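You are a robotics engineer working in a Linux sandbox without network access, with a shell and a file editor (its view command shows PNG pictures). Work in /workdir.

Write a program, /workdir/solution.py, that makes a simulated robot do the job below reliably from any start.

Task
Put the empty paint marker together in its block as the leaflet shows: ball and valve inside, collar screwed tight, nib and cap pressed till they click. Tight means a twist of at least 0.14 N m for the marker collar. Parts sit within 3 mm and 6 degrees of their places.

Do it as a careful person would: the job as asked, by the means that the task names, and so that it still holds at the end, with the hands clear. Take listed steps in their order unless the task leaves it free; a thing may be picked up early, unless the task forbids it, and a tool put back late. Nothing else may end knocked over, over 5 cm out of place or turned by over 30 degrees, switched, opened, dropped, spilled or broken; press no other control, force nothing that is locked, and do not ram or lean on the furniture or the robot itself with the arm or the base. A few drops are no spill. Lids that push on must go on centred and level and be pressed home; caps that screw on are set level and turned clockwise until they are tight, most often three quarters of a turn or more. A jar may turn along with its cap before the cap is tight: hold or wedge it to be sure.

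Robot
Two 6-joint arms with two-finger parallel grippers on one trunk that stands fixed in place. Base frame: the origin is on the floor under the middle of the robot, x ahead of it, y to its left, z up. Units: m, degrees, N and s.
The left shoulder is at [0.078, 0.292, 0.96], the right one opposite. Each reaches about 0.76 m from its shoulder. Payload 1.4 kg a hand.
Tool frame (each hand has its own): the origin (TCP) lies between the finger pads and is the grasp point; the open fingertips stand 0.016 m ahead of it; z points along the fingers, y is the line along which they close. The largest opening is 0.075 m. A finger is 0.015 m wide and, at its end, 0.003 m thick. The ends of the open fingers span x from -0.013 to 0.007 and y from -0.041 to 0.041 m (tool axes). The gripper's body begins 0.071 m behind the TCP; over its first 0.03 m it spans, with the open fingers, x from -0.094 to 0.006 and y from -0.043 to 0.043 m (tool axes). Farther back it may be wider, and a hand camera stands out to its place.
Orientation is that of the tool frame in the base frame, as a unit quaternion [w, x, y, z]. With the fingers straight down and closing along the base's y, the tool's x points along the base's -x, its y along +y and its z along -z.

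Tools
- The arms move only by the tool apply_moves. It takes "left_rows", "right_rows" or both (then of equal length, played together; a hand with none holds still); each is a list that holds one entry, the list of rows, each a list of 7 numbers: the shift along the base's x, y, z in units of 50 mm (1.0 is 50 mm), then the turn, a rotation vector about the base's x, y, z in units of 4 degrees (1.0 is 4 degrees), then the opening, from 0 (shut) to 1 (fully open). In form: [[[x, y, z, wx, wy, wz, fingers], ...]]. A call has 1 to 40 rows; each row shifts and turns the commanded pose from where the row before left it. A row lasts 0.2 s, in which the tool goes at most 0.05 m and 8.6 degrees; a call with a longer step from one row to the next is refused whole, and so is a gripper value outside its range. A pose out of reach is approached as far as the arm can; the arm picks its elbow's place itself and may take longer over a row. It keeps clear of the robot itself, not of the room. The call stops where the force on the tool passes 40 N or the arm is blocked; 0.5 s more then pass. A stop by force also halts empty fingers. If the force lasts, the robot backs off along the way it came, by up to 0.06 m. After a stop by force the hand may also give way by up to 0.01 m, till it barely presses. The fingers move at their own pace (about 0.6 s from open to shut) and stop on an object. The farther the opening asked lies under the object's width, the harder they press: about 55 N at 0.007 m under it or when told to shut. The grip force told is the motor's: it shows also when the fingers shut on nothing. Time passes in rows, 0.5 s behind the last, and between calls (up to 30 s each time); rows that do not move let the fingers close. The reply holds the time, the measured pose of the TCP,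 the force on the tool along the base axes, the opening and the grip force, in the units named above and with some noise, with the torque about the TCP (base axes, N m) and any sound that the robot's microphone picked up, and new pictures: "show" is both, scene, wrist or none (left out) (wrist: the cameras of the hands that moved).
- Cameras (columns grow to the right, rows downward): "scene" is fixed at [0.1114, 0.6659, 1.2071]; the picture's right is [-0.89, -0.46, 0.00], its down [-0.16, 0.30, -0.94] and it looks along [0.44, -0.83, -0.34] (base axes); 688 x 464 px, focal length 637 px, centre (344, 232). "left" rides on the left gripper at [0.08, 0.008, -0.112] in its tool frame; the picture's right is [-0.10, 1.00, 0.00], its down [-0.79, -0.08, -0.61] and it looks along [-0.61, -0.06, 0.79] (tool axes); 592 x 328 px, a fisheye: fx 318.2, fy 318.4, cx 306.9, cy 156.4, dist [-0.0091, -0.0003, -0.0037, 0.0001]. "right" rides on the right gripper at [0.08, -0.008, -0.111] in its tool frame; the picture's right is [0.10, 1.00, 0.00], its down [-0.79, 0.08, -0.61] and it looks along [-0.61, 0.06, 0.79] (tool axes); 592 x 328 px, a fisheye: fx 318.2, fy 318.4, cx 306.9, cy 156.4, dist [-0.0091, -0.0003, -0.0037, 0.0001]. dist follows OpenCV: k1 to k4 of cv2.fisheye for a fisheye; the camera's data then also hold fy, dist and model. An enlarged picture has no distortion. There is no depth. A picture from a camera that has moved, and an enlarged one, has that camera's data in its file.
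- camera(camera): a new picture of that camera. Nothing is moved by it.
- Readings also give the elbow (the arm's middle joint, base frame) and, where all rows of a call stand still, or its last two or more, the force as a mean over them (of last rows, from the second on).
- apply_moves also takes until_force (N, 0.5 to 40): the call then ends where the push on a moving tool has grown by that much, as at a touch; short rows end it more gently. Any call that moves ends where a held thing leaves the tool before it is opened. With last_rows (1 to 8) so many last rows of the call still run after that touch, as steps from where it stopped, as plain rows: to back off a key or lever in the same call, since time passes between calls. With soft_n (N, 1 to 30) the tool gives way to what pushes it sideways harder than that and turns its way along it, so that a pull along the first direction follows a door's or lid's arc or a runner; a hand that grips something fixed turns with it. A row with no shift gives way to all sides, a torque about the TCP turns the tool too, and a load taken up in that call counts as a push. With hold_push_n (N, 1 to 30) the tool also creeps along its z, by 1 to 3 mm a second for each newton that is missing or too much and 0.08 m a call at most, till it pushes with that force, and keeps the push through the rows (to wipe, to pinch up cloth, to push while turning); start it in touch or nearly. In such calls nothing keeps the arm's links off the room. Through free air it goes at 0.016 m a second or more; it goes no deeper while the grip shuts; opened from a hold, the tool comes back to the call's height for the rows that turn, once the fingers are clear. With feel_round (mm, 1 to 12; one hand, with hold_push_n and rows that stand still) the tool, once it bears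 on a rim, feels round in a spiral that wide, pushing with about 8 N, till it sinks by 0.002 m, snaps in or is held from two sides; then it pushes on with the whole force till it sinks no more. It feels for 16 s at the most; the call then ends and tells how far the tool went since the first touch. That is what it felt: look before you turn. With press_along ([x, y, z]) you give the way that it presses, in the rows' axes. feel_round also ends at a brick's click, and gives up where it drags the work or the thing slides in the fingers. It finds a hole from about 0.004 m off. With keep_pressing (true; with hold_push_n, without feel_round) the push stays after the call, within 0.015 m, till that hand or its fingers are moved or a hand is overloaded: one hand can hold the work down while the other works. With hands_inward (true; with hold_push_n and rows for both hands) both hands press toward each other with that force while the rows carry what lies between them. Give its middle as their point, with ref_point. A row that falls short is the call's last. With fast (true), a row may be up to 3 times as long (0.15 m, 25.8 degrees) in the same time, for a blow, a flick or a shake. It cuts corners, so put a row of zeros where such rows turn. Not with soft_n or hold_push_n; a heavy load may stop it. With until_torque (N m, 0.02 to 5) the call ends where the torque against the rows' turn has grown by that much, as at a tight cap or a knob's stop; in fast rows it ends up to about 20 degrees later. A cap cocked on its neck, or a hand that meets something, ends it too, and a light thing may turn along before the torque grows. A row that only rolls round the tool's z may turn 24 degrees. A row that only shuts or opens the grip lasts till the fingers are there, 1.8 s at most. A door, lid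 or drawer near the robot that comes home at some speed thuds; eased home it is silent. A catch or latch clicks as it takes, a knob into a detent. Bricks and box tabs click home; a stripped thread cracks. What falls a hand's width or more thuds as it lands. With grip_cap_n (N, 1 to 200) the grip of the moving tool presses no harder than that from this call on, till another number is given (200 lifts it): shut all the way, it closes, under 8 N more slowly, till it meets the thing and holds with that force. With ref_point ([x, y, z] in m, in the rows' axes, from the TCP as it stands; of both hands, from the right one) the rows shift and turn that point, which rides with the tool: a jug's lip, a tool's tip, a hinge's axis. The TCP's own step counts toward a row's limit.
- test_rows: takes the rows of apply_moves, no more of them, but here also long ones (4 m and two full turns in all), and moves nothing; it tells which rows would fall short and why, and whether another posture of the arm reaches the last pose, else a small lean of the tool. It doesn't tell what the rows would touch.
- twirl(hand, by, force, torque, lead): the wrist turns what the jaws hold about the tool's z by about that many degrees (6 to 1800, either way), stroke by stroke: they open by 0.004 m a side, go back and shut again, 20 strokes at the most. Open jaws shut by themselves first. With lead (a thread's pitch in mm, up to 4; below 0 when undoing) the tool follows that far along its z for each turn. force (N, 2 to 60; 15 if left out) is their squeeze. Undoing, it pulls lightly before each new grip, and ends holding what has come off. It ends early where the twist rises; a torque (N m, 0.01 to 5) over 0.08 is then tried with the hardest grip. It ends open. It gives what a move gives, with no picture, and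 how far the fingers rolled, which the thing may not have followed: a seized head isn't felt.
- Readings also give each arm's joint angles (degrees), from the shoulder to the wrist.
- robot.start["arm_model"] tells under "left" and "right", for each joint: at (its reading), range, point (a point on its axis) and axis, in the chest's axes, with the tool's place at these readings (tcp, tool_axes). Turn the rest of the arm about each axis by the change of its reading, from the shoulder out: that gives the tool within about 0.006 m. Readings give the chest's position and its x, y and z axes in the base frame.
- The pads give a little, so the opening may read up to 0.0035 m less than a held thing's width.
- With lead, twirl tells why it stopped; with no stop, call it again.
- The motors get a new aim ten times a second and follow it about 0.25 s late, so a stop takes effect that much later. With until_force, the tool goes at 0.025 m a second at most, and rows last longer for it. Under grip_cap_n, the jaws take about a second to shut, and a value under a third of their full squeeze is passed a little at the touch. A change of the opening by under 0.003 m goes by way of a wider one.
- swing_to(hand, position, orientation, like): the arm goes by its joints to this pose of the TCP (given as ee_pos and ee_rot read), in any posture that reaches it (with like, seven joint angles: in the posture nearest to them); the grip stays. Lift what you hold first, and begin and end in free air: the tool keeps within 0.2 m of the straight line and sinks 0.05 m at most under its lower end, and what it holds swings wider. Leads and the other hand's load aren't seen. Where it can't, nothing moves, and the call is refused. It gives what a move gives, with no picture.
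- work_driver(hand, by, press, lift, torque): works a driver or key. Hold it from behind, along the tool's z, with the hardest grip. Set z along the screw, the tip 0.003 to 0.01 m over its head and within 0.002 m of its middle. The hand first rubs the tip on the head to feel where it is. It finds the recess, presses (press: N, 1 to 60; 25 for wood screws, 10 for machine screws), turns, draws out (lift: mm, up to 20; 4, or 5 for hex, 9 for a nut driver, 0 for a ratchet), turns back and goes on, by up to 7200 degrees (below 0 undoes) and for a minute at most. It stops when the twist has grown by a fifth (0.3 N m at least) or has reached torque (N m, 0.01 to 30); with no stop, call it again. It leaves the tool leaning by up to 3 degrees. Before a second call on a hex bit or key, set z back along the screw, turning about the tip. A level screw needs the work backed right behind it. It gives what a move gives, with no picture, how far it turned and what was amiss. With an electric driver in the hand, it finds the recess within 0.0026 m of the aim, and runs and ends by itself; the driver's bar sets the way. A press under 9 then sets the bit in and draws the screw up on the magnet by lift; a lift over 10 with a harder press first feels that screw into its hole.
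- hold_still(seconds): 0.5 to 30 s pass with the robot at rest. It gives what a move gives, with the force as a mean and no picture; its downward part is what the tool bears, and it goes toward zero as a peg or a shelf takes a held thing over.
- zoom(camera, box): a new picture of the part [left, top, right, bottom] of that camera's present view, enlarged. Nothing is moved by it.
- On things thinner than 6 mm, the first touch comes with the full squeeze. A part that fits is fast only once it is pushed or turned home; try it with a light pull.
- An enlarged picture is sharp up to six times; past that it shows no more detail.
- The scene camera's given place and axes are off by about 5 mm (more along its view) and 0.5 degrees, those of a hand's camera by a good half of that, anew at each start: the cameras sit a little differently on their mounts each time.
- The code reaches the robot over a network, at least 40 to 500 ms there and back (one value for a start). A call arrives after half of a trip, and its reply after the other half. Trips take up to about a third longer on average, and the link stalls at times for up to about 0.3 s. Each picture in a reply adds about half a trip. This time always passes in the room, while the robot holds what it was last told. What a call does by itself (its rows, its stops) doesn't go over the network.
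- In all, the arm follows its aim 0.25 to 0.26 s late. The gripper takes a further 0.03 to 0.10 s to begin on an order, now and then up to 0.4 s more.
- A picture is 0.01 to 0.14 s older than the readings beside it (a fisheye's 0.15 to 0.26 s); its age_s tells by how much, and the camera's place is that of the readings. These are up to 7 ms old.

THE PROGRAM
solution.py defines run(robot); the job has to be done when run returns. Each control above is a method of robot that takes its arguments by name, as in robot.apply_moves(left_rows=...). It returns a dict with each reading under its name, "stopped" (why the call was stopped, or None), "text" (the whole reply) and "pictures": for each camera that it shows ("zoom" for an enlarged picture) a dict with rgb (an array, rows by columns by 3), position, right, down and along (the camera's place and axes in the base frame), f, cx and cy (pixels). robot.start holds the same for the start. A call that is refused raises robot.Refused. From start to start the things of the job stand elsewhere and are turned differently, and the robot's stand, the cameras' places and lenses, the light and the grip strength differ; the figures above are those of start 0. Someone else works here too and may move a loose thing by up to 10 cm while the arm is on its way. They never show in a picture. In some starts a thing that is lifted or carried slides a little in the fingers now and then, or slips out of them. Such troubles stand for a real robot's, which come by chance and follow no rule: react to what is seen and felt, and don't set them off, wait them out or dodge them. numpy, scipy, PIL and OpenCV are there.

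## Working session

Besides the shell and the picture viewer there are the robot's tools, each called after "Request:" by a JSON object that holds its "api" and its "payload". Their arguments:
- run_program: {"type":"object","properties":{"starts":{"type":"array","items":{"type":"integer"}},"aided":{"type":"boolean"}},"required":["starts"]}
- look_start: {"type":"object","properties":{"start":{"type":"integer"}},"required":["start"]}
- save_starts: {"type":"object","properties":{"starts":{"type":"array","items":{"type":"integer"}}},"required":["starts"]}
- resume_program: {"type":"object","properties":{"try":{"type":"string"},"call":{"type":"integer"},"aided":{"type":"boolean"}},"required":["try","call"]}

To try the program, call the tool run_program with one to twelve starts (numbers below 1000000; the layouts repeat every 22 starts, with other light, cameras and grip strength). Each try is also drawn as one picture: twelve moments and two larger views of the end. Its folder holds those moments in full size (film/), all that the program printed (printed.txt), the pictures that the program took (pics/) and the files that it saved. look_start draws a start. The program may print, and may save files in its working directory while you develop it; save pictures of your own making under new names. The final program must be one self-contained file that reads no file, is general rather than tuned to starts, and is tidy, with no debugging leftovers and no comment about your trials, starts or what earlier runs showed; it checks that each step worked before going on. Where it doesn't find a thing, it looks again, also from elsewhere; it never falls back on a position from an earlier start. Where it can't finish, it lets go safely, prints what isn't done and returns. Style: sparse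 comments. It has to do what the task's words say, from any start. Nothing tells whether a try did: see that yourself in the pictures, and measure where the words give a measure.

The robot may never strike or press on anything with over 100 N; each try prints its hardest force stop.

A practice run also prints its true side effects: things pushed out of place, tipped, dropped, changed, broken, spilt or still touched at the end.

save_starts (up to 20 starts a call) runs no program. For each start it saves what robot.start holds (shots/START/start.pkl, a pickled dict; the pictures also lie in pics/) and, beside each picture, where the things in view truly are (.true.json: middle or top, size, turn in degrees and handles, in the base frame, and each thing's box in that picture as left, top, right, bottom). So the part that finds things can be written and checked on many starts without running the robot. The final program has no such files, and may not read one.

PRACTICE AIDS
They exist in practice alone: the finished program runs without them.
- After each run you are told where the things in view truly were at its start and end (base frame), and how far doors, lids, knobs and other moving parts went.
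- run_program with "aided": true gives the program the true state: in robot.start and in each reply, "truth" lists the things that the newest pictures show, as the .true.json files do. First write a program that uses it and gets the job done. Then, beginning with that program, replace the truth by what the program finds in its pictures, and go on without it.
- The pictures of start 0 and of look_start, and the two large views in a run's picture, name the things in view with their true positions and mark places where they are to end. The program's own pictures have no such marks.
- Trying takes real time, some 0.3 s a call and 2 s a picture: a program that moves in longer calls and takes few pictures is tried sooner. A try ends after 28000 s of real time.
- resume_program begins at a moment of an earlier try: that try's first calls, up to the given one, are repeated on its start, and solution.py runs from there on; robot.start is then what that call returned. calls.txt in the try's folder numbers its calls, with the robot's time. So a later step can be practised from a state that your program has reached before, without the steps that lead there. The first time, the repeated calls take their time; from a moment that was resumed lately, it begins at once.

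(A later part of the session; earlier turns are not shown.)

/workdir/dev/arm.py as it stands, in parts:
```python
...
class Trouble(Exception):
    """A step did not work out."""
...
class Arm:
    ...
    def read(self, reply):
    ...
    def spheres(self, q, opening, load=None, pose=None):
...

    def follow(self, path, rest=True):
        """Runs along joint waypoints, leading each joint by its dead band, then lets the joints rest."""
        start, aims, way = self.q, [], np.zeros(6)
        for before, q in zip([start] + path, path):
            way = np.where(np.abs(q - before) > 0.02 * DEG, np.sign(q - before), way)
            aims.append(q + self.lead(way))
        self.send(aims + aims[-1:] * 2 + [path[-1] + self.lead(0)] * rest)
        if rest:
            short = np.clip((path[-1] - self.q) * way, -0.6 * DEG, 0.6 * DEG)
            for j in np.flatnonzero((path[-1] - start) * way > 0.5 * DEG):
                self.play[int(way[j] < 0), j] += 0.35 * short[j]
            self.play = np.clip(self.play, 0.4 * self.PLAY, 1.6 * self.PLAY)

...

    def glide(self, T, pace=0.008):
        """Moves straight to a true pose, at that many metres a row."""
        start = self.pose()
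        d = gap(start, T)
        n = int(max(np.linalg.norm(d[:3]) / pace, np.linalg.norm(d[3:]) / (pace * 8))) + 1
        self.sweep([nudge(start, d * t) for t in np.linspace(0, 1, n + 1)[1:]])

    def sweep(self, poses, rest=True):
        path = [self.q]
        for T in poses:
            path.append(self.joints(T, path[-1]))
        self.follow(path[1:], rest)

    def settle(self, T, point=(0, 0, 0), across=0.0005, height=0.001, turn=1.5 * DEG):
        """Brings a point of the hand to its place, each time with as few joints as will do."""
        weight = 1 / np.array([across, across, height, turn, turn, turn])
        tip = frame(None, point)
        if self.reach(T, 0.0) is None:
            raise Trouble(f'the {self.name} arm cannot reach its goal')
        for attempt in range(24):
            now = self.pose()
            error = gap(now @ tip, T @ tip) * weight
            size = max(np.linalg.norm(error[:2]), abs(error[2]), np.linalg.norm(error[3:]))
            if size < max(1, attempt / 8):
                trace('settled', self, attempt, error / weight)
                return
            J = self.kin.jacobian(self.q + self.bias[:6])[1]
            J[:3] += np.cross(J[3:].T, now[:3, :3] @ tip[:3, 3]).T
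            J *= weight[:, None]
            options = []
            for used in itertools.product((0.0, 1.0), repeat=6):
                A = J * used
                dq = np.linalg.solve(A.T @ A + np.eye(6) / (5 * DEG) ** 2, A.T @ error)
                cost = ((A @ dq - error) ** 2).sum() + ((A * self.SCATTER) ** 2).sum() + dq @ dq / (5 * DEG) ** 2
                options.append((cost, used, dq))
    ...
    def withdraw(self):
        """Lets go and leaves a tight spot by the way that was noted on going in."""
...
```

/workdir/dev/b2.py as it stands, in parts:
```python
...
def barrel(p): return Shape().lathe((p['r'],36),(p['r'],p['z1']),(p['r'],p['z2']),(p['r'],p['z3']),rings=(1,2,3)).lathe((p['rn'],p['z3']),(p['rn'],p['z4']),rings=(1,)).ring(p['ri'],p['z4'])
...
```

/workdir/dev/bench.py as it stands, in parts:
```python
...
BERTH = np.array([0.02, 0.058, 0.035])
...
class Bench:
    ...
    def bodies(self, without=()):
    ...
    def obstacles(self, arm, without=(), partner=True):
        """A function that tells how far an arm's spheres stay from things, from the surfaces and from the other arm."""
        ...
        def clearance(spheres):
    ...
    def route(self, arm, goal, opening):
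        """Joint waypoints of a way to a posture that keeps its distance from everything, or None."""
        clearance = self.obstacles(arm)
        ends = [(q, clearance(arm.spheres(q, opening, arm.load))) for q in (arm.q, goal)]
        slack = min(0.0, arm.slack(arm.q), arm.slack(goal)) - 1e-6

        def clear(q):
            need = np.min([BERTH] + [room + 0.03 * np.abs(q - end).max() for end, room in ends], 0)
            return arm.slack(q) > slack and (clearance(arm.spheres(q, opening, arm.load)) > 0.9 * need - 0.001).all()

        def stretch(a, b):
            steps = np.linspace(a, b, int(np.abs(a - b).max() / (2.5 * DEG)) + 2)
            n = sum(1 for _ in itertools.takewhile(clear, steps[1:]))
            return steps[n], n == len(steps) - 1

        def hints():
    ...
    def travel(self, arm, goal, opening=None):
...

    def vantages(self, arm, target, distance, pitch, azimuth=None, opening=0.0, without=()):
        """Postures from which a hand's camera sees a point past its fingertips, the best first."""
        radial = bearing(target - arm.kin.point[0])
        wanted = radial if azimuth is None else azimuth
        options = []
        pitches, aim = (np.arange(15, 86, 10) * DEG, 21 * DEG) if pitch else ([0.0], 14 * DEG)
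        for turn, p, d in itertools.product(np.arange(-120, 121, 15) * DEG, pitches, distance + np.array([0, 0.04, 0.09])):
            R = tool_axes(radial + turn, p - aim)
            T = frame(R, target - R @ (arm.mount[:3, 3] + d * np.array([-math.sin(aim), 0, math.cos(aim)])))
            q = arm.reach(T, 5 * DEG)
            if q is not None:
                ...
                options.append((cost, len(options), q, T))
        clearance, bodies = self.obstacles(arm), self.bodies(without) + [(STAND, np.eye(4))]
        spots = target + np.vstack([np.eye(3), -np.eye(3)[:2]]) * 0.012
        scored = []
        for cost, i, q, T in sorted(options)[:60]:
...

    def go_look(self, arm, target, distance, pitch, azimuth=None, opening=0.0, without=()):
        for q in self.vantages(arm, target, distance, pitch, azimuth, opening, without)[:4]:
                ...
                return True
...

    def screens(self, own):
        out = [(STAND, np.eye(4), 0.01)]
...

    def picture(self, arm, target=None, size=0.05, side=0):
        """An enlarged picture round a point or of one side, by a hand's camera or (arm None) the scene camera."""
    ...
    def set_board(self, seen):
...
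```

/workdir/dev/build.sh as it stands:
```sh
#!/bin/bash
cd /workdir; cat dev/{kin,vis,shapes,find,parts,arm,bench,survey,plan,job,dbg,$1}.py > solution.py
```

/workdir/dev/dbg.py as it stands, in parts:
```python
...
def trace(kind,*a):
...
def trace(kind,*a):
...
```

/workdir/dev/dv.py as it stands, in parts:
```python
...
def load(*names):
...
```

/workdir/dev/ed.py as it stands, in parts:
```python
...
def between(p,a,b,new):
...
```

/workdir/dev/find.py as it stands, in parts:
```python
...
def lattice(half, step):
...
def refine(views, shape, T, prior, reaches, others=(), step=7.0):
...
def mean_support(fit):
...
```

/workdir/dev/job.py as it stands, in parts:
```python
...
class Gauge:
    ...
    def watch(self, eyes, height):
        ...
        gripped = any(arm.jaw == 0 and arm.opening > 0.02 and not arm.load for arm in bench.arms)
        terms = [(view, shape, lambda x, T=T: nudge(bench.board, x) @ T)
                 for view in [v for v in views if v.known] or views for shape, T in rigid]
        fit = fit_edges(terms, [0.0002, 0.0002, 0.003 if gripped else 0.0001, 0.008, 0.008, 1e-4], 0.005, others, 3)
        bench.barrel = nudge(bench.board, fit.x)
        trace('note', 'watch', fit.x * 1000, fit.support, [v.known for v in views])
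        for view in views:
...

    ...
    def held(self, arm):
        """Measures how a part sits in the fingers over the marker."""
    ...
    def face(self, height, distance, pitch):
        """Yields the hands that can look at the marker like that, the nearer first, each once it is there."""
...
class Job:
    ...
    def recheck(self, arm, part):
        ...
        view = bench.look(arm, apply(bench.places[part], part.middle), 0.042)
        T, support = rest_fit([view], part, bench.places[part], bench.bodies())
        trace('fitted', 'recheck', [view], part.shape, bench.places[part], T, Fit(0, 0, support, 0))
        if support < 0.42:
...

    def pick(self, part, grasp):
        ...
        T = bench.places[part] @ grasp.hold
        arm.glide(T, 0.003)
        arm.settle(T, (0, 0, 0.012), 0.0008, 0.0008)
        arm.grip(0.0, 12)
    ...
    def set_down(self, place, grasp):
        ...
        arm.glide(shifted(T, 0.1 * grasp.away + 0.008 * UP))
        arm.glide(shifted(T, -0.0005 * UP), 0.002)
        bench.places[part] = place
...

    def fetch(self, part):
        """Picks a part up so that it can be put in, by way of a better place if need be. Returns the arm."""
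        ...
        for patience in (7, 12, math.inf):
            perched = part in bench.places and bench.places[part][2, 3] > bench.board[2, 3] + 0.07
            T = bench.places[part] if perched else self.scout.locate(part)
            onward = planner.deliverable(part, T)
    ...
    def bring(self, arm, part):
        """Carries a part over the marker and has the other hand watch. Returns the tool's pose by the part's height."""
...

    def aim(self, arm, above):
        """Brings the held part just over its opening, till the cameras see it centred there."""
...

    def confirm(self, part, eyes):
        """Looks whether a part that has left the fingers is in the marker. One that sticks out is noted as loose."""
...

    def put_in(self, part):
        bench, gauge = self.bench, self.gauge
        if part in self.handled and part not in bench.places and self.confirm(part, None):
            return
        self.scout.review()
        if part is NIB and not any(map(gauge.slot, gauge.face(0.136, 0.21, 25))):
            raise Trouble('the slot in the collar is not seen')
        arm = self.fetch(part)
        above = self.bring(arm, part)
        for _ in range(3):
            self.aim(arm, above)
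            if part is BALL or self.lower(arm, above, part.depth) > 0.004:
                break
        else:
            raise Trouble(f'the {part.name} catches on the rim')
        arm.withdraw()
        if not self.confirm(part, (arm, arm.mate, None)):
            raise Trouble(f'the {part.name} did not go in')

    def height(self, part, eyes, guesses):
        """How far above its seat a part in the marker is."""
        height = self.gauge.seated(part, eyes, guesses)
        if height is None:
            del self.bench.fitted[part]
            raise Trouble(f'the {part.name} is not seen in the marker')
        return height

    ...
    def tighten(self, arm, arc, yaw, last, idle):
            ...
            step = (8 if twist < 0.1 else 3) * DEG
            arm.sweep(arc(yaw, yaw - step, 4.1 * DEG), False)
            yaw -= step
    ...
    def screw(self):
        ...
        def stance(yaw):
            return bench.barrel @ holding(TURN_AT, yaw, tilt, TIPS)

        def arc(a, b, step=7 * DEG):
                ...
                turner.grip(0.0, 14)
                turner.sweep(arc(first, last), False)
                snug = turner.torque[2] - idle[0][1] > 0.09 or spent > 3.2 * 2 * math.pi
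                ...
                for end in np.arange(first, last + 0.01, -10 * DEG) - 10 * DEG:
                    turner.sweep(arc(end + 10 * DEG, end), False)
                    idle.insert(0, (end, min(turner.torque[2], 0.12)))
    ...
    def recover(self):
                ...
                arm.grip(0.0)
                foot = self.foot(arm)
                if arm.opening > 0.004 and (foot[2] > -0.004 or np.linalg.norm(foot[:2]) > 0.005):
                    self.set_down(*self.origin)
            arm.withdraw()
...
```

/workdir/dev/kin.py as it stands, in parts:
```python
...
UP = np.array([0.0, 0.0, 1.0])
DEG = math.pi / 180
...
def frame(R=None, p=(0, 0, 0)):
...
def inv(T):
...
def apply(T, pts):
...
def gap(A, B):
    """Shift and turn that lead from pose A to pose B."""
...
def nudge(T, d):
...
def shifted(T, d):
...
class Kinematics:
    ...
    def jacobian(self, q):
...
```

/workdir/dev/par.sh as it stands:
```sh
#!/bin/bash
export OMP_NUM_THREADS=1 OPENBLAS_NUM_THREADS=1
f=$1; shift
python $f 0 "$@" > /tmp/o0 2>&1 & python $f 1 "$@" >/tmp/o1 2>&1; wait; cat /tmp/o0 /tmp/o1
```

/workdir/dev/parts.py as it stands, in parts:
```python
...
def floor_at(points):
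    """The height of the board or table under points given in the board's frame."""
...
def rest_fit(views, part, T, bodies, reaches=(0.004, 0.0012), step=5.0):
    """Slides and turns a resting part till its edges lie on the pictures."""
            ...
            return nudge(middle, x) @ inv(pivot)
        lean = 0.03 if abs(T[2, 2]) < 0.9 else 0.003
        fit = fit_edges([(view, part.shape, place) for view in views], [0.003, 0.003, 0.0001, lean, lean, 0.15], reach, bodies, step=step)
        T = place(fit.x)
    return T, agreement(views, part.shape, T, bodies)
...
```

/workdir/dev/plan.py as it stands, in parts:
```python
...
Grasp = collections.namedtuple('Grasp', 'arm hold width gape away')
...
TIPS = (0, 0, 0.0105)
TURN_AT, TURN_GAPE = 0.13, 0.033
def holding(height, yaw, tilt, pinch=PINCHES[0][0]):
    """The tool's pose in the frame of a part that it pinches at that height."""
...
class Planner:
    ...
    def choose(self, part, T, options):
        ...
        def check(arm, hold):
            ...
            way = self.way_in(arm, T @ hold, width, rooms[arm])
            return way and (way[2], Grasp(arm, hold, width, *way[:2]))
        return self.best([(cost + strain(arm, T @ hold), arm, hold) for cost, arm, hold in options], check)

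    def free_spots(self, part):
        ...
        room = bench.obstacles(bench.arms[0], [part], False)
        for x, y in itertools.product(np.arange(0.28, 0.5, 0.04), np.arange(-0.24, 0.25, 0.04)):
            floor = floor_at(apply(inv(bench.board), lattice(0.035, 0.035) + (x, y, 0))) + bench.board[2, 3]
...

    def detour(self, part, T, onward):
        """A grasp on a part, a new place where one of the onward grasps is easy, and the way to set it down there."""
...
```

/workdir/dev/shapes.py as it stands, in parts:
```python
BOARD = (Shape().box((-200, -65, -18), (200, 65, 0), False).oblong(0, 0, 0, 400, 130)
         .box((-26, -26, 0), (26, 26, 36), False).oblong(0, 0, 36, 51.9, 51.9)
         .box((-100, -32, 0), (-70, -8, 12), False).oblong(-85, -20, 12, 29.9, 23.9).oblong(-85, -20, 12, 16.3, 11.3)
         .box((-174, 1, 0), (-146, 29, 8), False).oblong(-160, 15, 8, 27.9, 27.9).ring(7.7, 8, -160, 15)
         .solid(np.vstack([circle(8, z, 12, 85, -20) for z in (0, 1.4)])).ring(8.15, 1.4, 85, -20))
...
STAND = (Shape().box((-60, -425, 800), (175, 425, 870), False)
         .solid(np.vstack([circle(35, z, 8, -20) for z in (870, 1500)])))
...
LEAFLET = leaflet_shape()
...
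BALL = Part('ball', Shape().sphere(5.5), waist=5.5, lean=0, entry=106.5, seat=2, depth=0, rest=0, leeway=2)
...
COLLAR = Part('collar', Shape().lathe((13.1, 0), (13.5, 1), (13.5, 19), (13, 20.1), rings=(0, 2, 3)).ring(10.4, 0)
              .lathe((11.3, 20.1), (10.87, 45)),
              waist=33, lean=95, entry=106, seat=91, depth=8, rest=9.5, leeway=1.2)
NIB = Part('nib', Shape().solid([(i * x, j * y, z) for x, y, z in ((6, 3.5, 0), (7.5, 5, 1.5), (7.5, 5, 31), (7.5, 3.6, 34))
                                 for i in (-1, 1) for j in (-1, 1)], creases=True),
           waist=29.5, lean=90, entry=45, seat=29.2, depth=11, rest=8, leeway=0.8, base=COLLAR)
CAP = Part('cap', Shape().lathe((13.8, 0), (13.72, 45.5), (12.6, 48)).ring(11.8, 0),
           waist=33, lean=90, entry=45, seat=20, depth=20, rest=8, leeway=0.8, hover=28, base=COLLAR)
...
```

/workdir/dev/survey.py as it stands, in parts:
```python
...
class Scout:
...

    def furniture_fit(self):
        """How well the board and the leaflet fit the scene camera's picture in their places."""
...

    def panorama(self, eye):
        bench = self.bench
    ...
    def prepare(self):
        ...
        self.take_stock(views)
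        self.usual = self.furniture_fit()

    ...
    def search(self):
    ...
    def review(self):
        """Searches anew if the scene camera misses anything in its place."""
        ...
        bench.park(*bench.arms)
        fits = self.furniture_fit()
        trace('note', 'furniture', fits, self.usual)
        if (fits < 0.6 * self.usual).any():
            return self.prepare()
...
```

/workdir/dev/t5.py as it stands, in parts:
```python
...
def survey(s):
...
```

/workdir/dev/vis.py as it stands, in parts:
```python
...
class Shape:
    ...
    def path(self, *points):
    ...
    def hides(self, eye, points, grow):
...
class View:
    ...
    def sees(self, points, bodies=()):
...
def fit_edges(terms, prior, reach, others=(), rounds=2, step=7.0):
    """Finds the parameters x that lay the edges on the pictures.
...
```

View /workdir/dev/m1.png

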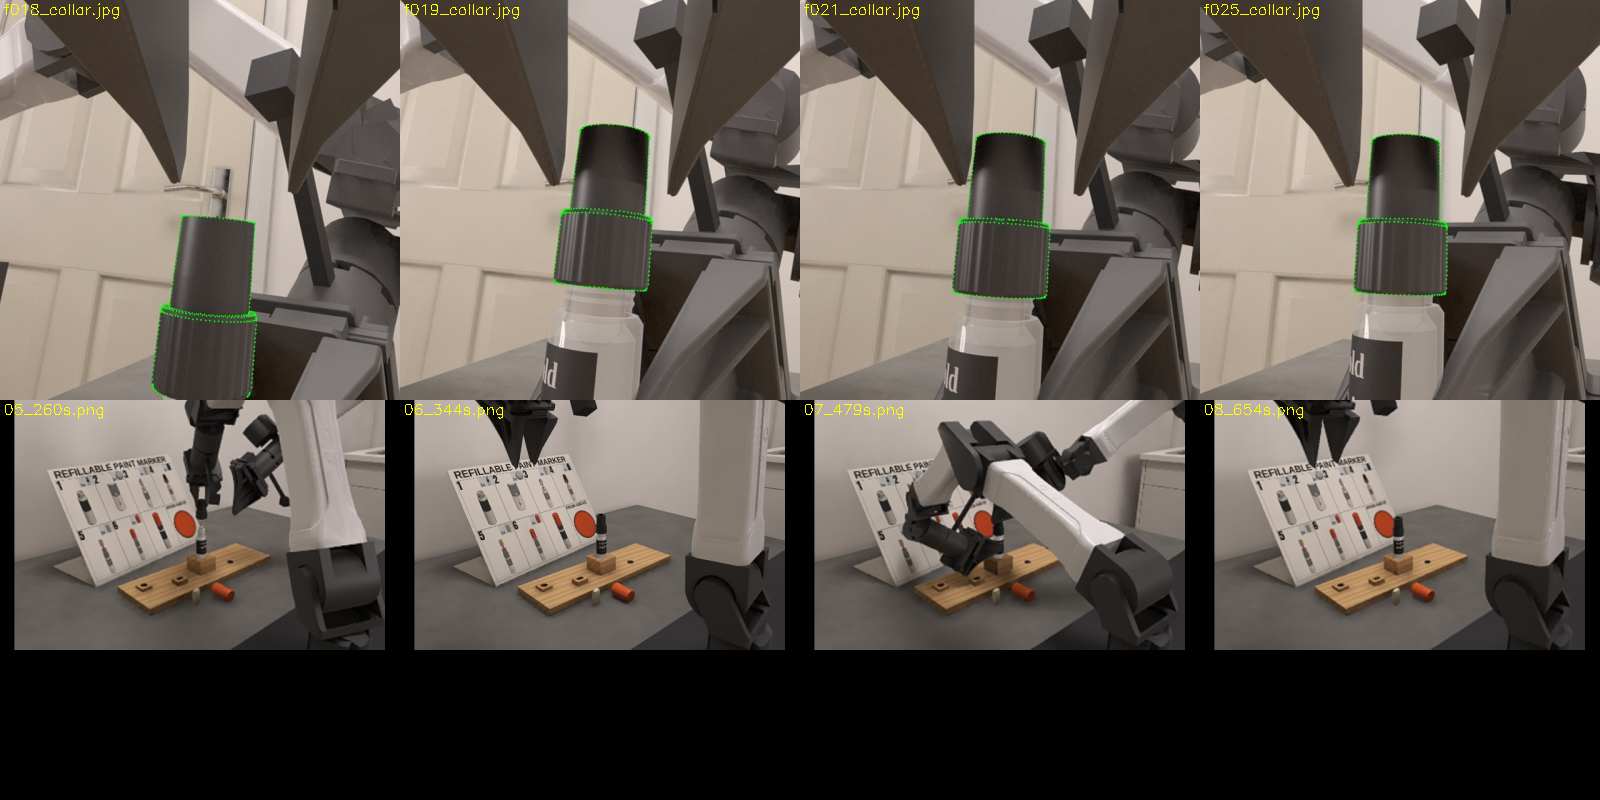

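```bash
cd /workdir && for s in 3 4 1; do grep -B6 TROUBLE runs/030_start$s/log.txt | grep -v ^reg | cut -c1-150;  grep -A1 TROUBLE runs/030_start$s/log.txt | tail -1; done; cat > dev/sent.py <<'E'
import pickle,sys,numpy as np
np.set_printoptions(precision=2,suppress=True,linewidth=200)
d='runs/'+sys.argv[1]
S=pickle.load(open(d+'/sent.pkl','rb'))
C=[l.split() for l in open(d+'/calls.txt') if 'apply_moves' in l][-len(S):]
for c,p,s in zip(C[1:],S,S[1:]):
    if int(sys.argv[2])<=int(c[0])<=int(sys.argv[3]): print(c[0],s[0][0],np.degrees(s[1]) if c[0]==sys.argv[2] else '','dq',np.degrees(s[1]-p[1]),'aim-q',np.degrees(s[2]-s[1]).round(1),s[3])
E
grep -h -c "^settled" runs/030_*/log.txt | xargs; grep -h "^settled" runs/030_*/log.txt | cut -d' ' -f2 | sort -n | uniq -c | xargs
```

```text
inspect nib 3 [array([1.7 , 0.78, 0.  ]), array([ 1.59,  0.66, -0.02])]
cost 3.3129622557530314
pick nib left [-0.98 -0.   -0.17  0.03] (0.01, 0.026000000000000002, array([-0.  , -0.  ,  0.06]))
fit 30 recheck [-0.68 -0.36  0.37  0.62  1.23 -0.04] 0.7675922985311525 0
fit 31 recheck [0.45 0.85 0.24 0.57 1.3  0.23] 0.7450665578294209 0
settled 23 [ -1.73   2.36  -2.   -22.49 -11.93  -8.46]
TROUBLE the left hand does not get to its place ['attempt', 'install', 'g', 'put_in', 'fetch', 'pick', 'settle']
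CHECKPOINT 3put2 409
seated cap 1.2177610995438848 [-8.51  0.18  0.65  0.35]
CHECKPOINT 4pre1 640
watch [-0.09 -0.28  0.43  3.8   1.77  0.  ] [0.75 0.75 0.84 0.71] [True, True]
fit 53 cap [ 0.21 -0.22  0.16 -0.4   0.02 -0.  ] [0.8  0.84] [154.  79.]
seated cap 1.1656660873258506 [-7.05  0.22  0.37  0.21]
settled 23 [  2.34  -1.51   4.47   6.08 -20.71   1.16]
TROUBLE the left hand does not get to its place ['attempt', 'install', 'g', 'press', 'settle']
CHECKPOINT 4pre2 675
inspect valve 2 [array([1.71, 0.82, 1.  ])]
cost 1.8814824133627193
pick valve right [-0.71  0.   -0.71  0.03] (0.019199999999999995, 0.035199999999999995, array([ 0.  , -0.02,  0.06]))
fit 5 recheck [-0.23  0.7  -0.32  0.56  0.13  7.39] 0.7700193214316986 0
fit 6 recheck [-0.6   1.23 -0.27  0.26  0.41 14.68] 0.6776022130617182 0
TROUBLE the right arm cannot reach its goal ['attempt', 'install', 'g', 'put_in', 'fetch', 'pick', 'settle']
CHECKPOINT 1put2 150
8 1 0 5 9 7 2 3 0 5
8 6 4 7 4 8 3 9 3 10 3 11 4 12 2 13 1 14 1 15 2 16 1 20 1 22 3 23
```

```bash
cd /workdir && python dev/sent.py 030_start4 646 662;  python dev/sent.py 030_start3 381 394
```

```text
647 l  dq [-0.02  0.02  6.77 -6.25 -0.4   0.  ] aim-q [ 0.4  0.2 -0.9  0.4  0.3 -0. ] [ 0.7 -1.2  0.1]
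648 l  dq [-0.06 -0.18  0.32 -0.29 -0.19 -0.19] aim-q [ 0.3  0.  -0.7  0.6  0.4  0.3] [ 4.1 -1.6  0.5]
649 l  dq [-0.06 -0.05  0.11 -0.26 -0.27 -0.01] aim-q [ 0.3 -0.1 -0.5  0.5  0.5  0.1] [ 4.  -2.2  0.9]
650 l  dq [-0.03  0.06  0.03 -0.11 -0.1   0.03] aim-q [ 0.3 -0.2 -0.4  0.4  0.3  0.1] [ 3.2 -0.6  0.2]
651 l  dq [-0.06 -0.08  0.45 -0.6  -0.43 -0.24] aim-q [ 0.3 -0.1 -0.8  0.9  0.6  0.3] [ 4.3 -1.2  0.8]
652 l  dq [-0.   -0.03  0.13  0.   -0.    0.21] aim-q [ 0.2 -0.1 -0.5  0.3  0.2 -0.1] [ 5.2 -1.7  0.6]
653 l  dq [-0.01 -0.    0.18 -0.03 -0.01  0.  ] aim-q [ 0.2 -0.1 -0.5  0.3  0.2  0.1] [ 3.9 -1.9  0.8]
654 l  dq [-0.    0.19 -0.3   0.2   0.03  0.03] aim-q [ 0.2 -0.3 -0.8  0.6  0.2  0.2] [ 0.1 -0.1 -0.5]
655 l  dq [-0.    0.09 -0.51  0.59 -0.41 -0.04] aim-q [ 0.2 -0.2 -0.7  0.4  0.5  0.1] [-1.6  0.8 -0.3]
656 l  dq [ 0.03 -0.02 -1.29  0.02  0.29 -0.01] aim-q [ 0.2 -0.1  0.8  0.3 -0.1  0.1] [ 1.9 -0.6  0.6]
657 l  dq [-0.01  0.12 -0.09  0.1   0.01 -0.6 ] aim-q [ 0.2 -0.3  0.5  0.2  0.2  0.3] [-1.9  0.  -0.4]
658 l  dq [-0.06  0.17 -0.31  1.21 -0.02  0.29] aim-q [ 0.3 -0.3 -0.1 -0.9  0.2 -0.2] [-3.7  1.7 -1. ]
659 l  dq [-0.02 -0.12  0.18 -0.12 -0.2   0.01] aim-q [ 0.2 -0.   0.1 -0.3  0.3  0.3] [-0.9  0.2 -1.2]
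660 l  dq [0. 0. 0. 0. 0. 0.] aim-q [ 0.2 -0.1  0.4 -0.5  0.2  0.3] [-1.5  0.6 -1. ]
661 l  dq [-0.02  0.11 -0.2  -0.01  0.01  0.02] aim-q [ 0.2 -0.3  0.7 -0.6  0.2  0.3] [-4.2  0.8 -0.6]
662 l  dq [ 0.03  0.04  0.12 -0.41 -0.01  0.46] aim-q [ 0.2 -0.2 -0.2  0.4  0.2 -0.4] [-3.5  1.7 -2. ]
381 l [ 57.31  40.61 106.75  43.46  95.8  -54.11] dq [-0.81  2.21 -0.73 -1.03 -0.6  -0.58] aim-q [ 0.2 -0.3  0.2  0.4  0.2  0.2] [-0.5  0.   2.5]
382 l  dq [ 0.03 -0.    0.01  0.   -0.   -0.11] aim-q [ 0.  -0.5 -0.   0.3  0.1  0.4] [-0.9 -0.1  2.5]
383 l  dq [-0.03  0.02 -0.04  0.05  0.    0.02] aim-q [ 0.1 -0.5  0.   0.3  0.1  0.2] [-1.4  1.2  1.5]
384 l  dq [-0.01  0.16 -0.25  0.26 -0.    0.02] aim-q [ 0.1 -0.7  0.2  0.1  0.1  0.2] [-0.3  1.   1.5]
385 l  dq [-0.    0.11 -0.18  0.2  -0.    0.  ] aim-q [ 0.1 -0.6  0.2  0.1  0.1  0.2] [-0.4  0.1  2.9]
386 l  dq [-0.01  0.16 -0.24  0.29  0.01 -0.  ] aim-q [ 0.1 -0.7  0.2  0.1  0.1  0.3] [-1.1  0.5  2.6]
387 l  dq [ 0.02  0.21 -0.37  0.41 -0.   -0.02] aim-q [ 0.  -0.7  0.3 -0.1  0.1  0.3] [-0.8 -0.1  2. ]
388 l  dq [ 0.1   0.14 -0.26  0.3   0.02  0.11] aim-q [-0.  -0.7  0.2  0.1  0.1  0.1] [-0.4  0.9  1.8]
389 l  dq [ 0.    0.21 -0.3   0.33  0.08 -0.03] aim-q [ 0.1 -0.7  0.3  0.   0.1  0.3] [-1.   0.4  2.7]
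390 l  dq [-0.01  0.16 -0.24  0.27  0.04  0.  ] aim-q [ 0.1 -0.7  0.2  0.1  0.1  0.2] [0.4 0.5 2.7]
391 l  dq [-0.09  0.11 -0.19  0.21 -0.02  0.31] aim-q [ 0.1 -0.6  0.2  0.1  0.2 -0.1] [-1.2  0.5  2.8]
392 l  dq [ 0.06  0.19 -0.28  0.32 -0.02 -0.01] aim-q [-0.  -0.7  0.3  0.   0.2  0.3] [-0.7  1.6  1.7]
393 l  dq [-0.07  0.2  -0.33  0.37  0.02  0.1 ] aim-q [ 0.1 -0.7  0.3 -0.   0.1  0.1] [-1.8  0.7  0.6]
394 l  dq [ 0.01 -0.01 -0.   -0.02  0.   -0.01] aim-q [ 0.  -0.5 -0.   0.4  0.1  0.3] [-1.6  0.8  1.3]
```

```bash
cd /workdir && python - <<'E'
import re,glob,numpy as np
n=0
for d in sorted(glob.glob('runs/030_*')):
    L=open(d+'/log.txt').read().split('\n')
    for i,l in enumerate(L):
        if l.startswith('aimed') and np.hypot(*np.array(re.search(r'\[(.*?)\]',l)[1].split(),float)[:2])>1.9 and n<6:
            n+=1; j=i
            for k in range(2):
                j-=1
                while not L[j].startswith('watch'): j-=1
            print(d); print('\n'.join(x[:120] for x in L[j:i+1]))
E
```

```text
runs/030_start1
watch [-0.02 -0.08  0.15 -3.04  5.36 -0.  ] [0.77] [True]
fit 3 ball [ 0.45 -0.23 -0.47  0.    0.    0.  ] [0.96] [25.]
watch [-0.07 -0.15  0.15 -5.9   4.14 -0.  ] [0.77] [True]
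fit 4 ball [ 0.9  -0.92 -0.52  0.    0.    0.  ] [0.97] [25.]
aimed [1.3  1.45 2.69]
runs/030_start1
watch [ 0.01  0.12  0.47 -1.41 -3.73 -0.  ] [0.68 0.74] [False, True, True]
fit 9 valve [ 0.42  1.15  1.53 -1.19 -0.76 -0.24] [0.71 0.6  0.65] [134. 103.  13.]
reg left [0.] [0.] [0. 0. 0. 0. 0. 0.]
reg left [0.] [0.] [0. 0. 0. 0. 0. 0.]
watch [ 0.06  0.07  0.44 -1.32 -3.5  -0.  ] [0.67 0.78] [False, True, True]
fit 10 valve [-0.79 -1.67  0.11  0.31  0.53  0.  ] [0.7  0.59 0.68] [130. 104.  10.]
aimed [ 1.96 -0.6   2.63]
runs/030_start1
watch [-0.    0.15 -0.16  3.52 -5.47  0.  ] [0.   0.81 0.   0.5  0.54 0.62] [True, True, True]
fit 33 nib [ 1.23 -0.55 -0.01 -0.02  0.15  0.11] [0.83 0.83 0.75] [82. 83. 25.]
settled 13 [ -0.09  -0.39  -0.09  21.84 -10.25  28.97]
reg right [0.] [0.] [0. 0. 0. 0. 0. 0.]
watch [ 0.22 -0.28  0.01 -5.38  3.37 -0.  ] [0.   0.81 0.89 0.71 0.51 0.43] [True, True, True]
fit 34 nib [ 0.24 -0.87 -0.1   0.09 -0.05 -0.42] [0.83 0.71 0.84] [82. 94. 43.]
aimed [ 0.75 -2.24  1.83]
runs/030_start11
watch [-0.07 -0.65  0.1   5.14  8.57 -0.  ] [0.74 0.44 0.62] [True, True, True]
fit 14 collar [ 0.67  0.   -0.26  0.62  0.76 -0.  ] [0.76 0.65 0.77] [192. 122. 128.]
watch [ 0.31  0.4   0.3   2.59  0.1  -0.  ] [0.69 0.69 0.62] [True, True, True]
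fit 15 collar [-0.71 -0.04  0.23 -0.68 -0.6  -0.  ] [0.83 0.78 0.76] [190. 149. 122.]
aimed [ 2.01 -0.51  2.32]
runs/030_start3
watch [-0.06  0.06  0.09 -0.91  1.92 -0.  ] [0.82] [True]
fit 3 ball [-0.69  0.84 -0.31 -0.   -0.    0.  ] [0.93] [27.]
watch [-0.03 -0.02  0.13 -0.48  0.9  -0.  ] [0.83] [True]
fit 4 ball [-0.46  0.58  0.14 -0.   -0.    0.  ] [0.89] [27.]
aimed [-1.94 -0.24  2.79]
runs/030_start5
watch [-0.06 -0.4  -0.89  9.48  0.32  0.  ] [0.   0.79 0.7  0.79] [False, True, True]
fit 32 nib [ 1.34 -1.12  0.72  0.53 -2.52  1.01] [0.76 0.81 0.77] [82. 61. 65.]
reg right [0.] [0.] [0. 0. 0. 0. 0. 0.]
reg left [0.] [0.] [0. 0. 0. 0. 0. 0.]
reg None [0.] [0.] [0. 0. 0. 0. 0. 0.]
watch [-0.32 -0.62 -0.43 -0.77  2.84  0.  ] [0.   0.59 0.88 0.6  0.61 0.77] [True, True, True]
fit 33 nib [ 0.02 -1.14 -1.39 -0.56  0.62 -1.05] [0.86 0.74 0.71] [91. 93. 78.]
aimed [ 2.07 -0.14  1.71]
```

```bash
cd /workdir && python - <<'E'
import sys; sys.path.insert(0,'dev'); from ed import *
# plan
between('dev/plan.py',"        for x, y in itertools.product(np.arange(0.28, 0.5, 0.04)","    def detour(",'''        for x, y in itertools.product(np.arange(-0.32, 0.33, 0.04), (-0.16, -0.135, -0.11, -0.025, 0.025)):
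            floor = floor_at(lattice(0.035, 0.035) + (x, y, 0))
            spot = apply(bench.board, (x, y, floor[0]))
            if np.ptp(floor) == 0 and room(np.array([[*spot, 0.03]]))[0] > 0.025:
                yield spot

''')
sub('dev/plan.py',("""            return way and (way[2], Grasp(arm, hold, width, *way[:2]))
""","""            blind = self.bench.hidden(apply(T @ hold, arm.mount[:3, 3]), apply(T, part.middle), [part])
            return way and (way[2] + 4 * blind, Grasp(arm, hold, width, *way[:2]))
"""))
between('dev/bench.py',"        clearance, bodies = self.obstacles(arm), self.bodies(without)","    def go_look(",'''        clearance = self.obstacles(arm)
        scored = [(cost + 8 * self.hidden(apply(T, arm.mount[:3, 3]), target, without), i, q)
                  for cost, i, q, T in sorted(options)[:60] if (clearance(arm.spheres(q, 0.0)) > BERTH).all()]
        return [q for _, _, q in sorted(scored)]

''')
between('dev/bench.py',"    def go_look(","    def screens(",'''    def go_look(self, arm, target, distance, pitch, azimuth=None, without=()):
        for q in self.vantages(arm, target, distance, pitch, azimuth, without)[:4]:
            if self.route(arm, q, arm.opening):
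                self.travel(arm, q, 0.0)
                return True
        return False

''')
sub('dev/bench.py',("    def vantages(self, arm, target, distance, pitch, azimuth=None, opening=0.0, without=()):",'''    def hidden(self, eye, target, without):
        """The share of a point's surroundings that other things hide from an eye."""
        spots = target + np.vstack([np.eye(3), -np.eye(3)[:2]]) * 0.012
        return np.any([shape.hides(apply(inv(T), eye), apply(inv(T), spots), -0.001)
                       for shape, T in self.bodies(without) + [(STAND, np.eye(4))]], 0).mean()

    def vantages(self, arm, target, distance, pitch, azimuth, without):'''))
sub('dev/parts.py',("""        lean = 0.03 if abs(T[2, 2]) < 0.9 else 0.003
        fit = fit_edges([(view, part.shape, place) for view in views], [0.003, 0.003, 0.0001, lean, lean, 0.15], reach, bodies, step=step)
""","""        turns = [0.03, 0.03, 0.15] if abs(T[2, 2]) < 0.9 else [0.003, 0.003, 0.15 if part is NIB else 1e-4]
        fit = fit_edges([(view, part.shape, place) for view in views], [0.003, 0.003, 0.0001] + turns, reach, bodies, step=step)
"""))
# survey
between('dev/survey.py',"    def furniture_fit(","    def panorama(",'''    def track(self):
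        """Follows the board and the leaflet if they have slid a little. Tells how well they fit the scene camera's picture."""
        bench, found = self.bench, []
        for shape, T in ((BOARD, bench.board), (LEAFLET, bench.leaflet)):
            view = bench.picture(None, apply(T, shape.pieces[0].mean(0)), 0.25)
            seen, fit = refine([view], shape, T, [0.004, 0.004, 1e-5, 1e-5, 1e-5, 0.02], (0.015, 0.003), bench.bodies())
            found.append((seen if mean_support(fit) > 0.55 else T, mean_support(fit)))
        (board, bench.leaflet), supports = zip(*found)
        trace('note', 'track', gap(bench.board, board) * 1000, supports)
        bench.set_board(board)
        return np.array(supports)

''')
sub('dev/survey.py',("self.usual = self.furniture_fit()","self.usual = self.track()"),
("""        fits = self.furniture_fit()
        trace('note', 'furniture', fits, self.usual)
        if (fits < 0.6 * self.usual).any():""","""        if (self.track() < 0.6 * self.usual).any():"""))
# arm
sub('dev/arm.py',("def follow(self, path, rest=True):","def follow(self, path, rest=True, free=True):"),
("""        if rest:
            short""","""        if rest and free:
            short"""),
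("def glide(self, T, pace=0.008):","def glide(self, T, pace=0.008, **manner):"),
("np.linspace(0, 1, n + 1)[1:]])\n","np.linspace(0, 1, n + 1)[1:]], **manner)\n"),
("def sweep(self, poses, rest=True):","def sweep(self, poses, **manner):"),
("        self.follow(path[1:], rest)\n",'''        self.follow(path[1:], **manner)

    def nod(self, rise):
        """Raises or lowers the hand by the shoulder alone, which keeps it from straying sideways."""
        self.follow([self.q + rise / self.kin.jacobian(self.q)[1][2, 1] * np.eye(6)[1]], free=rise > 0)
'''),
('''        """Runs along joint waypoints, leading each joint by its dead band, then lets the joints rest."""''','''        """Runs along joint waypoints, leading each joint by its dead band, which is learnt from moves in free air."""'''),
("def settle(self, T, point=(0, 0, 0), across=0.0005, height=0.001, turn=1.5 * DEG):","def settle(self, T, point, across, height, done=lambda: False):"),
("""        weight = 1 / np.array([across, across, height, turn, turn, turn])
        tip = frame(None, point)
""","""        weight = 1 / np.array([across, across, height] + [1.5 * DEG] * 3)
        tip, lowest = frame(None, point), 0.003
"""),
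("""            error = gap(now @ tip, T @ tip) * weight
""","""            error = gap(now @ tip, T @ tip)
            # A hand that never gets lower rests on something.
            lowest = np.clip(-error[2], 0, lowest)
            error[2] += lowest * (attempt > 4)
            error *= weight
"""),
("if size < max(1, attempt / 8):","if size < max(1, attempt / 8) or done():"))
# job
sub('dev/job.py',("arm.sweep(arc(yaw, yaw - step, 4.1 * DEG), False)","arm.sweep(arc(yaw, yaw - step, 4.1 * DEG), rest=False)"),
("turner.sweep(arc(first, last), False)","turner.sweep(arc(first, last), rest=False)"),
("turner.sweep(arc(end + 10 * DEG, end), False)","turner.sweep(arc(end + 10 * DEG, end), rest=False)"),
("""        terms = [(view, shape, lambda x, T=T: nudge(bench.board, x) @ T)
                 for view in [v for v in views if v.known] or views for shape, T in rigid]
        fit = fit_edges(terms, [0.0002, 0.0002, 0.003 if gripped else 0.0001, 0.008, 0.008, 1e-4], 0.005, others, 3)
        bench.barrel = nudge(bench.board, fit.x)
""","""        start, play = bench.board, [0.0002, 0.0002, 0.0001]
        if gripped or not any(view.known for view in views):
            start, play = frame(bench.board[:3, :3], bench.barrel[:3, 3]), [0.002] * 3
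        terms = [(view, shape, lambda x, T=T: nudge(start, x) @ T)
                 for view in [v for v in views if v.known] or views for shape, T in rigid]
        fit = fit_edges(terms, play + [0.008, 0.008, 1e-4], 0.005, others, 3)
        bench.barrel = nudge(start, fit.x)
"""),
("""            return bench.barrel @ holding(TURN_AT, yaw, tilt, TIPS)
""","""            aside = apply(bench.fitted[COLLAR], COLLAR.waist * UP) * [1, 1, 0]
            return bench.barrel @ shifted(holding(TURN_AT, yaw, tilt, TIPS), aside)
"""),
("""        T, support = rest_fit([view], part, bench.places[part], bench.bodies())
""","""        if view.sees(apply(bench.places[part], part.shape.points), bench.bodies([part, BOARD])).mean() < 0.3:
            return
        T, support = rest_fit([view], part, bench.places[part], bench.bodies())
"""),
("arm.glide(shifted(T, -0.0005 * UP), 0.002)","arm.glide(shifted(T, -0.0005 * UP), 0.002, free=False)"),
("        arm.glide(T, 0.003)\n","        arm.glide(T, 0.003, free=False)\n"),
("""                foot = self.foot(arm)
                if arm.opening > 0.004 and (foot[2] > -0.004 or np.linalg.norm(foot[:2]) > 0.005):
""","""                if arm.opening > 0.004 and not self.entered(arm):
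"""))
between('dev/job.py','    def aim(','    def confirm(','''    def entered(self, arm):
        foot = self.foot(arm)
        return foot[2] < -0.0035 and np.linalg.norm(foot[:2]) < 0.008

    def centre(self, arm, above, aside=(0, 0)):
        part, hold = arm.load
        arm.settle(above(0.0018, aside), hold[:3, 3], 0.6 * part.leeway, 1.2 * part.leeway, lambda: self.entered(arm))

    def aim(self, arm, above):
        """Keeps the held part just over its opening, till the cameras see it centred there."""
        part = arm.load[0]
        for tries in range(5):
            self.centre(arm, above)
            if self.entered(arm):
                return
            self.gauge.held(arm)
            trace('note', 'aimed', self.foot(arm) * 1000)
            if np.linalg.norm(self.foot(arm)[:2]) < part.leeway + 0.0004 * tries:
                return
        raise Trouble(f'the {part.name} could not be centred')

    def enter(self, arm, above):
        """Dips the held part, lifting it and trying a little aside wherever it catches, till it sinks in."""
        for dips in range(18):
            if dips % 3:
                self.centre(arm, above, 0.0003 * math.sqrt(dips - 1) * np.array([math.cos(2.4 * dips), math.sin(2.4 * dips)]))
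            else:
                self.aim(arm, above)
            for _ in range(2):
                if not self.entered(arm):
                    arm.nod(-0.005 - self.foot(arm)[2])
            trace('note', 'dip', self.foot(arm) * 1000, arm.force)
            if self.entered(arm):
                return
            arm.nod(0.0018 - self.foot(arm)[2])
        raise Trouble(f'the {arm.load[0].name} catches on the rim')

    def lower(self, arm, above):
        """Lets the part that has entered down in short steps, as far as it goes easily."""
        depth, heights = arm.load[0].depth, [1.0] * 3 + [self.foot(arm)[2]]
        while 0.001 - depth < heights[-1] < heights[-4] - 0.001:
            arm.glide(above(max(heights[-1] - 0.004, -depth - 0.001)), 0.001, free=False)
            heights.append(self.foot(arm)[2])
            trace('note', 'lower', self.foot(arm) * 1000, arm.force)

''')
between('dev/job.py','    def put_in(','    def height(','''    def put_in(self, part):
        gauge = self.gauge
        self.scout.review()
        if part in self.handled and self.confirm(part, None):
            self.bench.places.pop(part, None)
            return
        if part is NIB and not any(map(gauge.slot, gauge.face(0.136, 0.21, 25))):
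            raise Trouble('the slot in the collar is not seen')
        arm = self.fetch(part)
        above = self.bring(arm, part)
        arm.glide(above(part.hover), 0.004)
        gauge.held(arm)
        arm.exit = arm.opening + 0.012, 0.03 * UP
        if part is CAP:
            arm.settle(above(part.hover - 0.005), arm.load[1][:3, 3], 0.001, 0.002)
        arm.glide(above(0.003), 0.002)
        if part is BALL:
            self.aim(arm, above)
        else:
            self.enter(arm, above)
            self.lower(arm, above)
        arm.withdraw()
        if not self.confirm(part, (arm, arm.mate, None)):
            raise Trouble(f'the {part.name} did not go in')

''')
sub('dev/job.py',("        if part is NIB and not any(map(gauge.slot","        if part is NIB and part not in self.handled and not any(map(gauge.slot"))
E
cat dev/t15.py
```

```text
exec(open('/workdir/dev/t5.py').read())
dv.trace=lambda k,*a: 0
def desc(g): return f"{g.arm.name[0]}{math.degrees(math.atan2(-g.hold[2,0],-g.hold[2,2])):4.0f}" if g else '-----'
for s in (range(int(sys.argv[1]),22,2) if len(sys.argv)<3 else list(map(int,sys.argv[2:]))[int(sys.argv[1])::2]):
    b=restore(f'/tmp/w/ck_L{s}.pkl',None); P=Planner(b); line=[]; t=time.time()
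    for p in PARTS:
        T=b.places[p]; on=P.deliverable(p,T); c,g=P.choose(p,T,on)
        if c>4: line.append(f"{p.name[:3]}{'L' if T[2,2]<.5 else ' '} {c:4.1f} "+desc(g))
        if c>7:
            d=P.detour(p,T,on)
            if not d: line.append(f'NO DETOUR {len(on)}')
            else:
                c,g=P.choose(p,d[1],on); line.append(f'[{desc(d[0])} w{d[0].width*1000:.0f} g{d[0].gape*1000:.0f} to {d[1][:3,3]} {c:.1f} {desc(g)}]')
        b.places.pop(p); b.fitted[p]=level(0,0,p.seat+(.091 if p.base else 0),s*.7)
    print(f'{s:2}',' '.join(line),int(time.time()-t))
```

```bash
cd /workdir && python - <<'E'
import sys; sys.path.insert(0,'dev'); from ed import *
sub('dev/job.py',("part not in self.handled and not any(map(gauge.slot","not self.perched(part) and not any(map(gauge.slot"),
("""            perched = part in bench.places and bench.places[part][2, 3] > bench.board[2, 3] + 0.07
""","""            perched = self.perched(part)
"""),
("    def fetch(self, part):","""    def perched(self, part):
        return part in self.bench.places and self.bench.places[part][2, 3] > self.bench.board[2, 3] + 0.07

    def fetch(self, part):"""))
E
sed -i '2i Arm.shunned=[]' dev/t15.py; dev/par.sh dev/t15.py | sort -n
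```

```text
 0  3
 1  5
 2 colL  inf ----- [r 140 w27 g43 to [0.4  0.21 0.74] 2.0 l  65] 4
 3 nibL  inf ----- [l -22 w34 g50 to [ 0.34 -0.01  0.75] 3.3 r  65] cap   4.0 l  60 16
 4 colL  4.6 l -45 3
 5 colL  inf ----- [r -99 w23 g39 to [0.33 0.04 0.76] 2.6 l  70] nibL  4.3 r  60 capL  4.6 l -45 6
 6  6
 7  2
 8 val   6.1 r  45 colL  inf ----- [r-130 w47 g63 to [0.26 0.28 0.75] 3.6 l  85] 14
 9 valL  8.8 r -65 [r -92 w19 g35 to [ 0.27 -0.29  0.74] 2.2 r  70] capL  inf ----- [r-118 w28 g44 to [ 0.24 -0.32  0.75] 2.7 r  65] 9
10  5
11  2
12 colL  6.4 r  85 nibL  7.2 l  85 [r -77 w16 g32 to [ 0.26 -0.25  0.75] 5.1 r  80] 4
13 colL  inf ----- [l -99 w23 g39 to [0.25 0.31 0.75] 2.4 l  70] 4
14  3
15 colL  4.1 r -45 2
16  2
17 nib   inf ----- [r  44 w15 g31 to [0.4  0.12 0.74] 1.1 l  35] 8
18 bal   4.0 l -15 6
19  4
20 capL  4.9 l -55 4
21 colL  inf ----- [r 138 w27 g43 to [0.28 0.24 0.75] 1.8 l  60] 5
```

```bash
cd /workdir && dev/build.sh e15; cat > dev/sum.sh <<'E'
#!/bin/bash
cd /workdir; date; for d in $(ls -d runs/$1_* | sort -t t -k3 -n); do echo "== ${d#runs/} $(grep -E '^REPLY' $d/log.txt | sed -E "s/REPLY ([0-9]+)\.[0-9] /\1/; s/heard: //; s/'//g" | cut -c1-120 | xargs -d'\n') $(grep -E '^(FAILED|DONE)' $d/log.txt)"; grep -A1 -E "^TROUBLE" $d/log.txt | grep ^TROUBLE | sed "s/'attempt', 'install', 'g', //; s/'//g" | uniq -c | cut -c5-170; grep -A30 CRASH $d/log.txt | tail -8; done
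E
chmod +x dev/sum.sh
```

```text
(no output)
```

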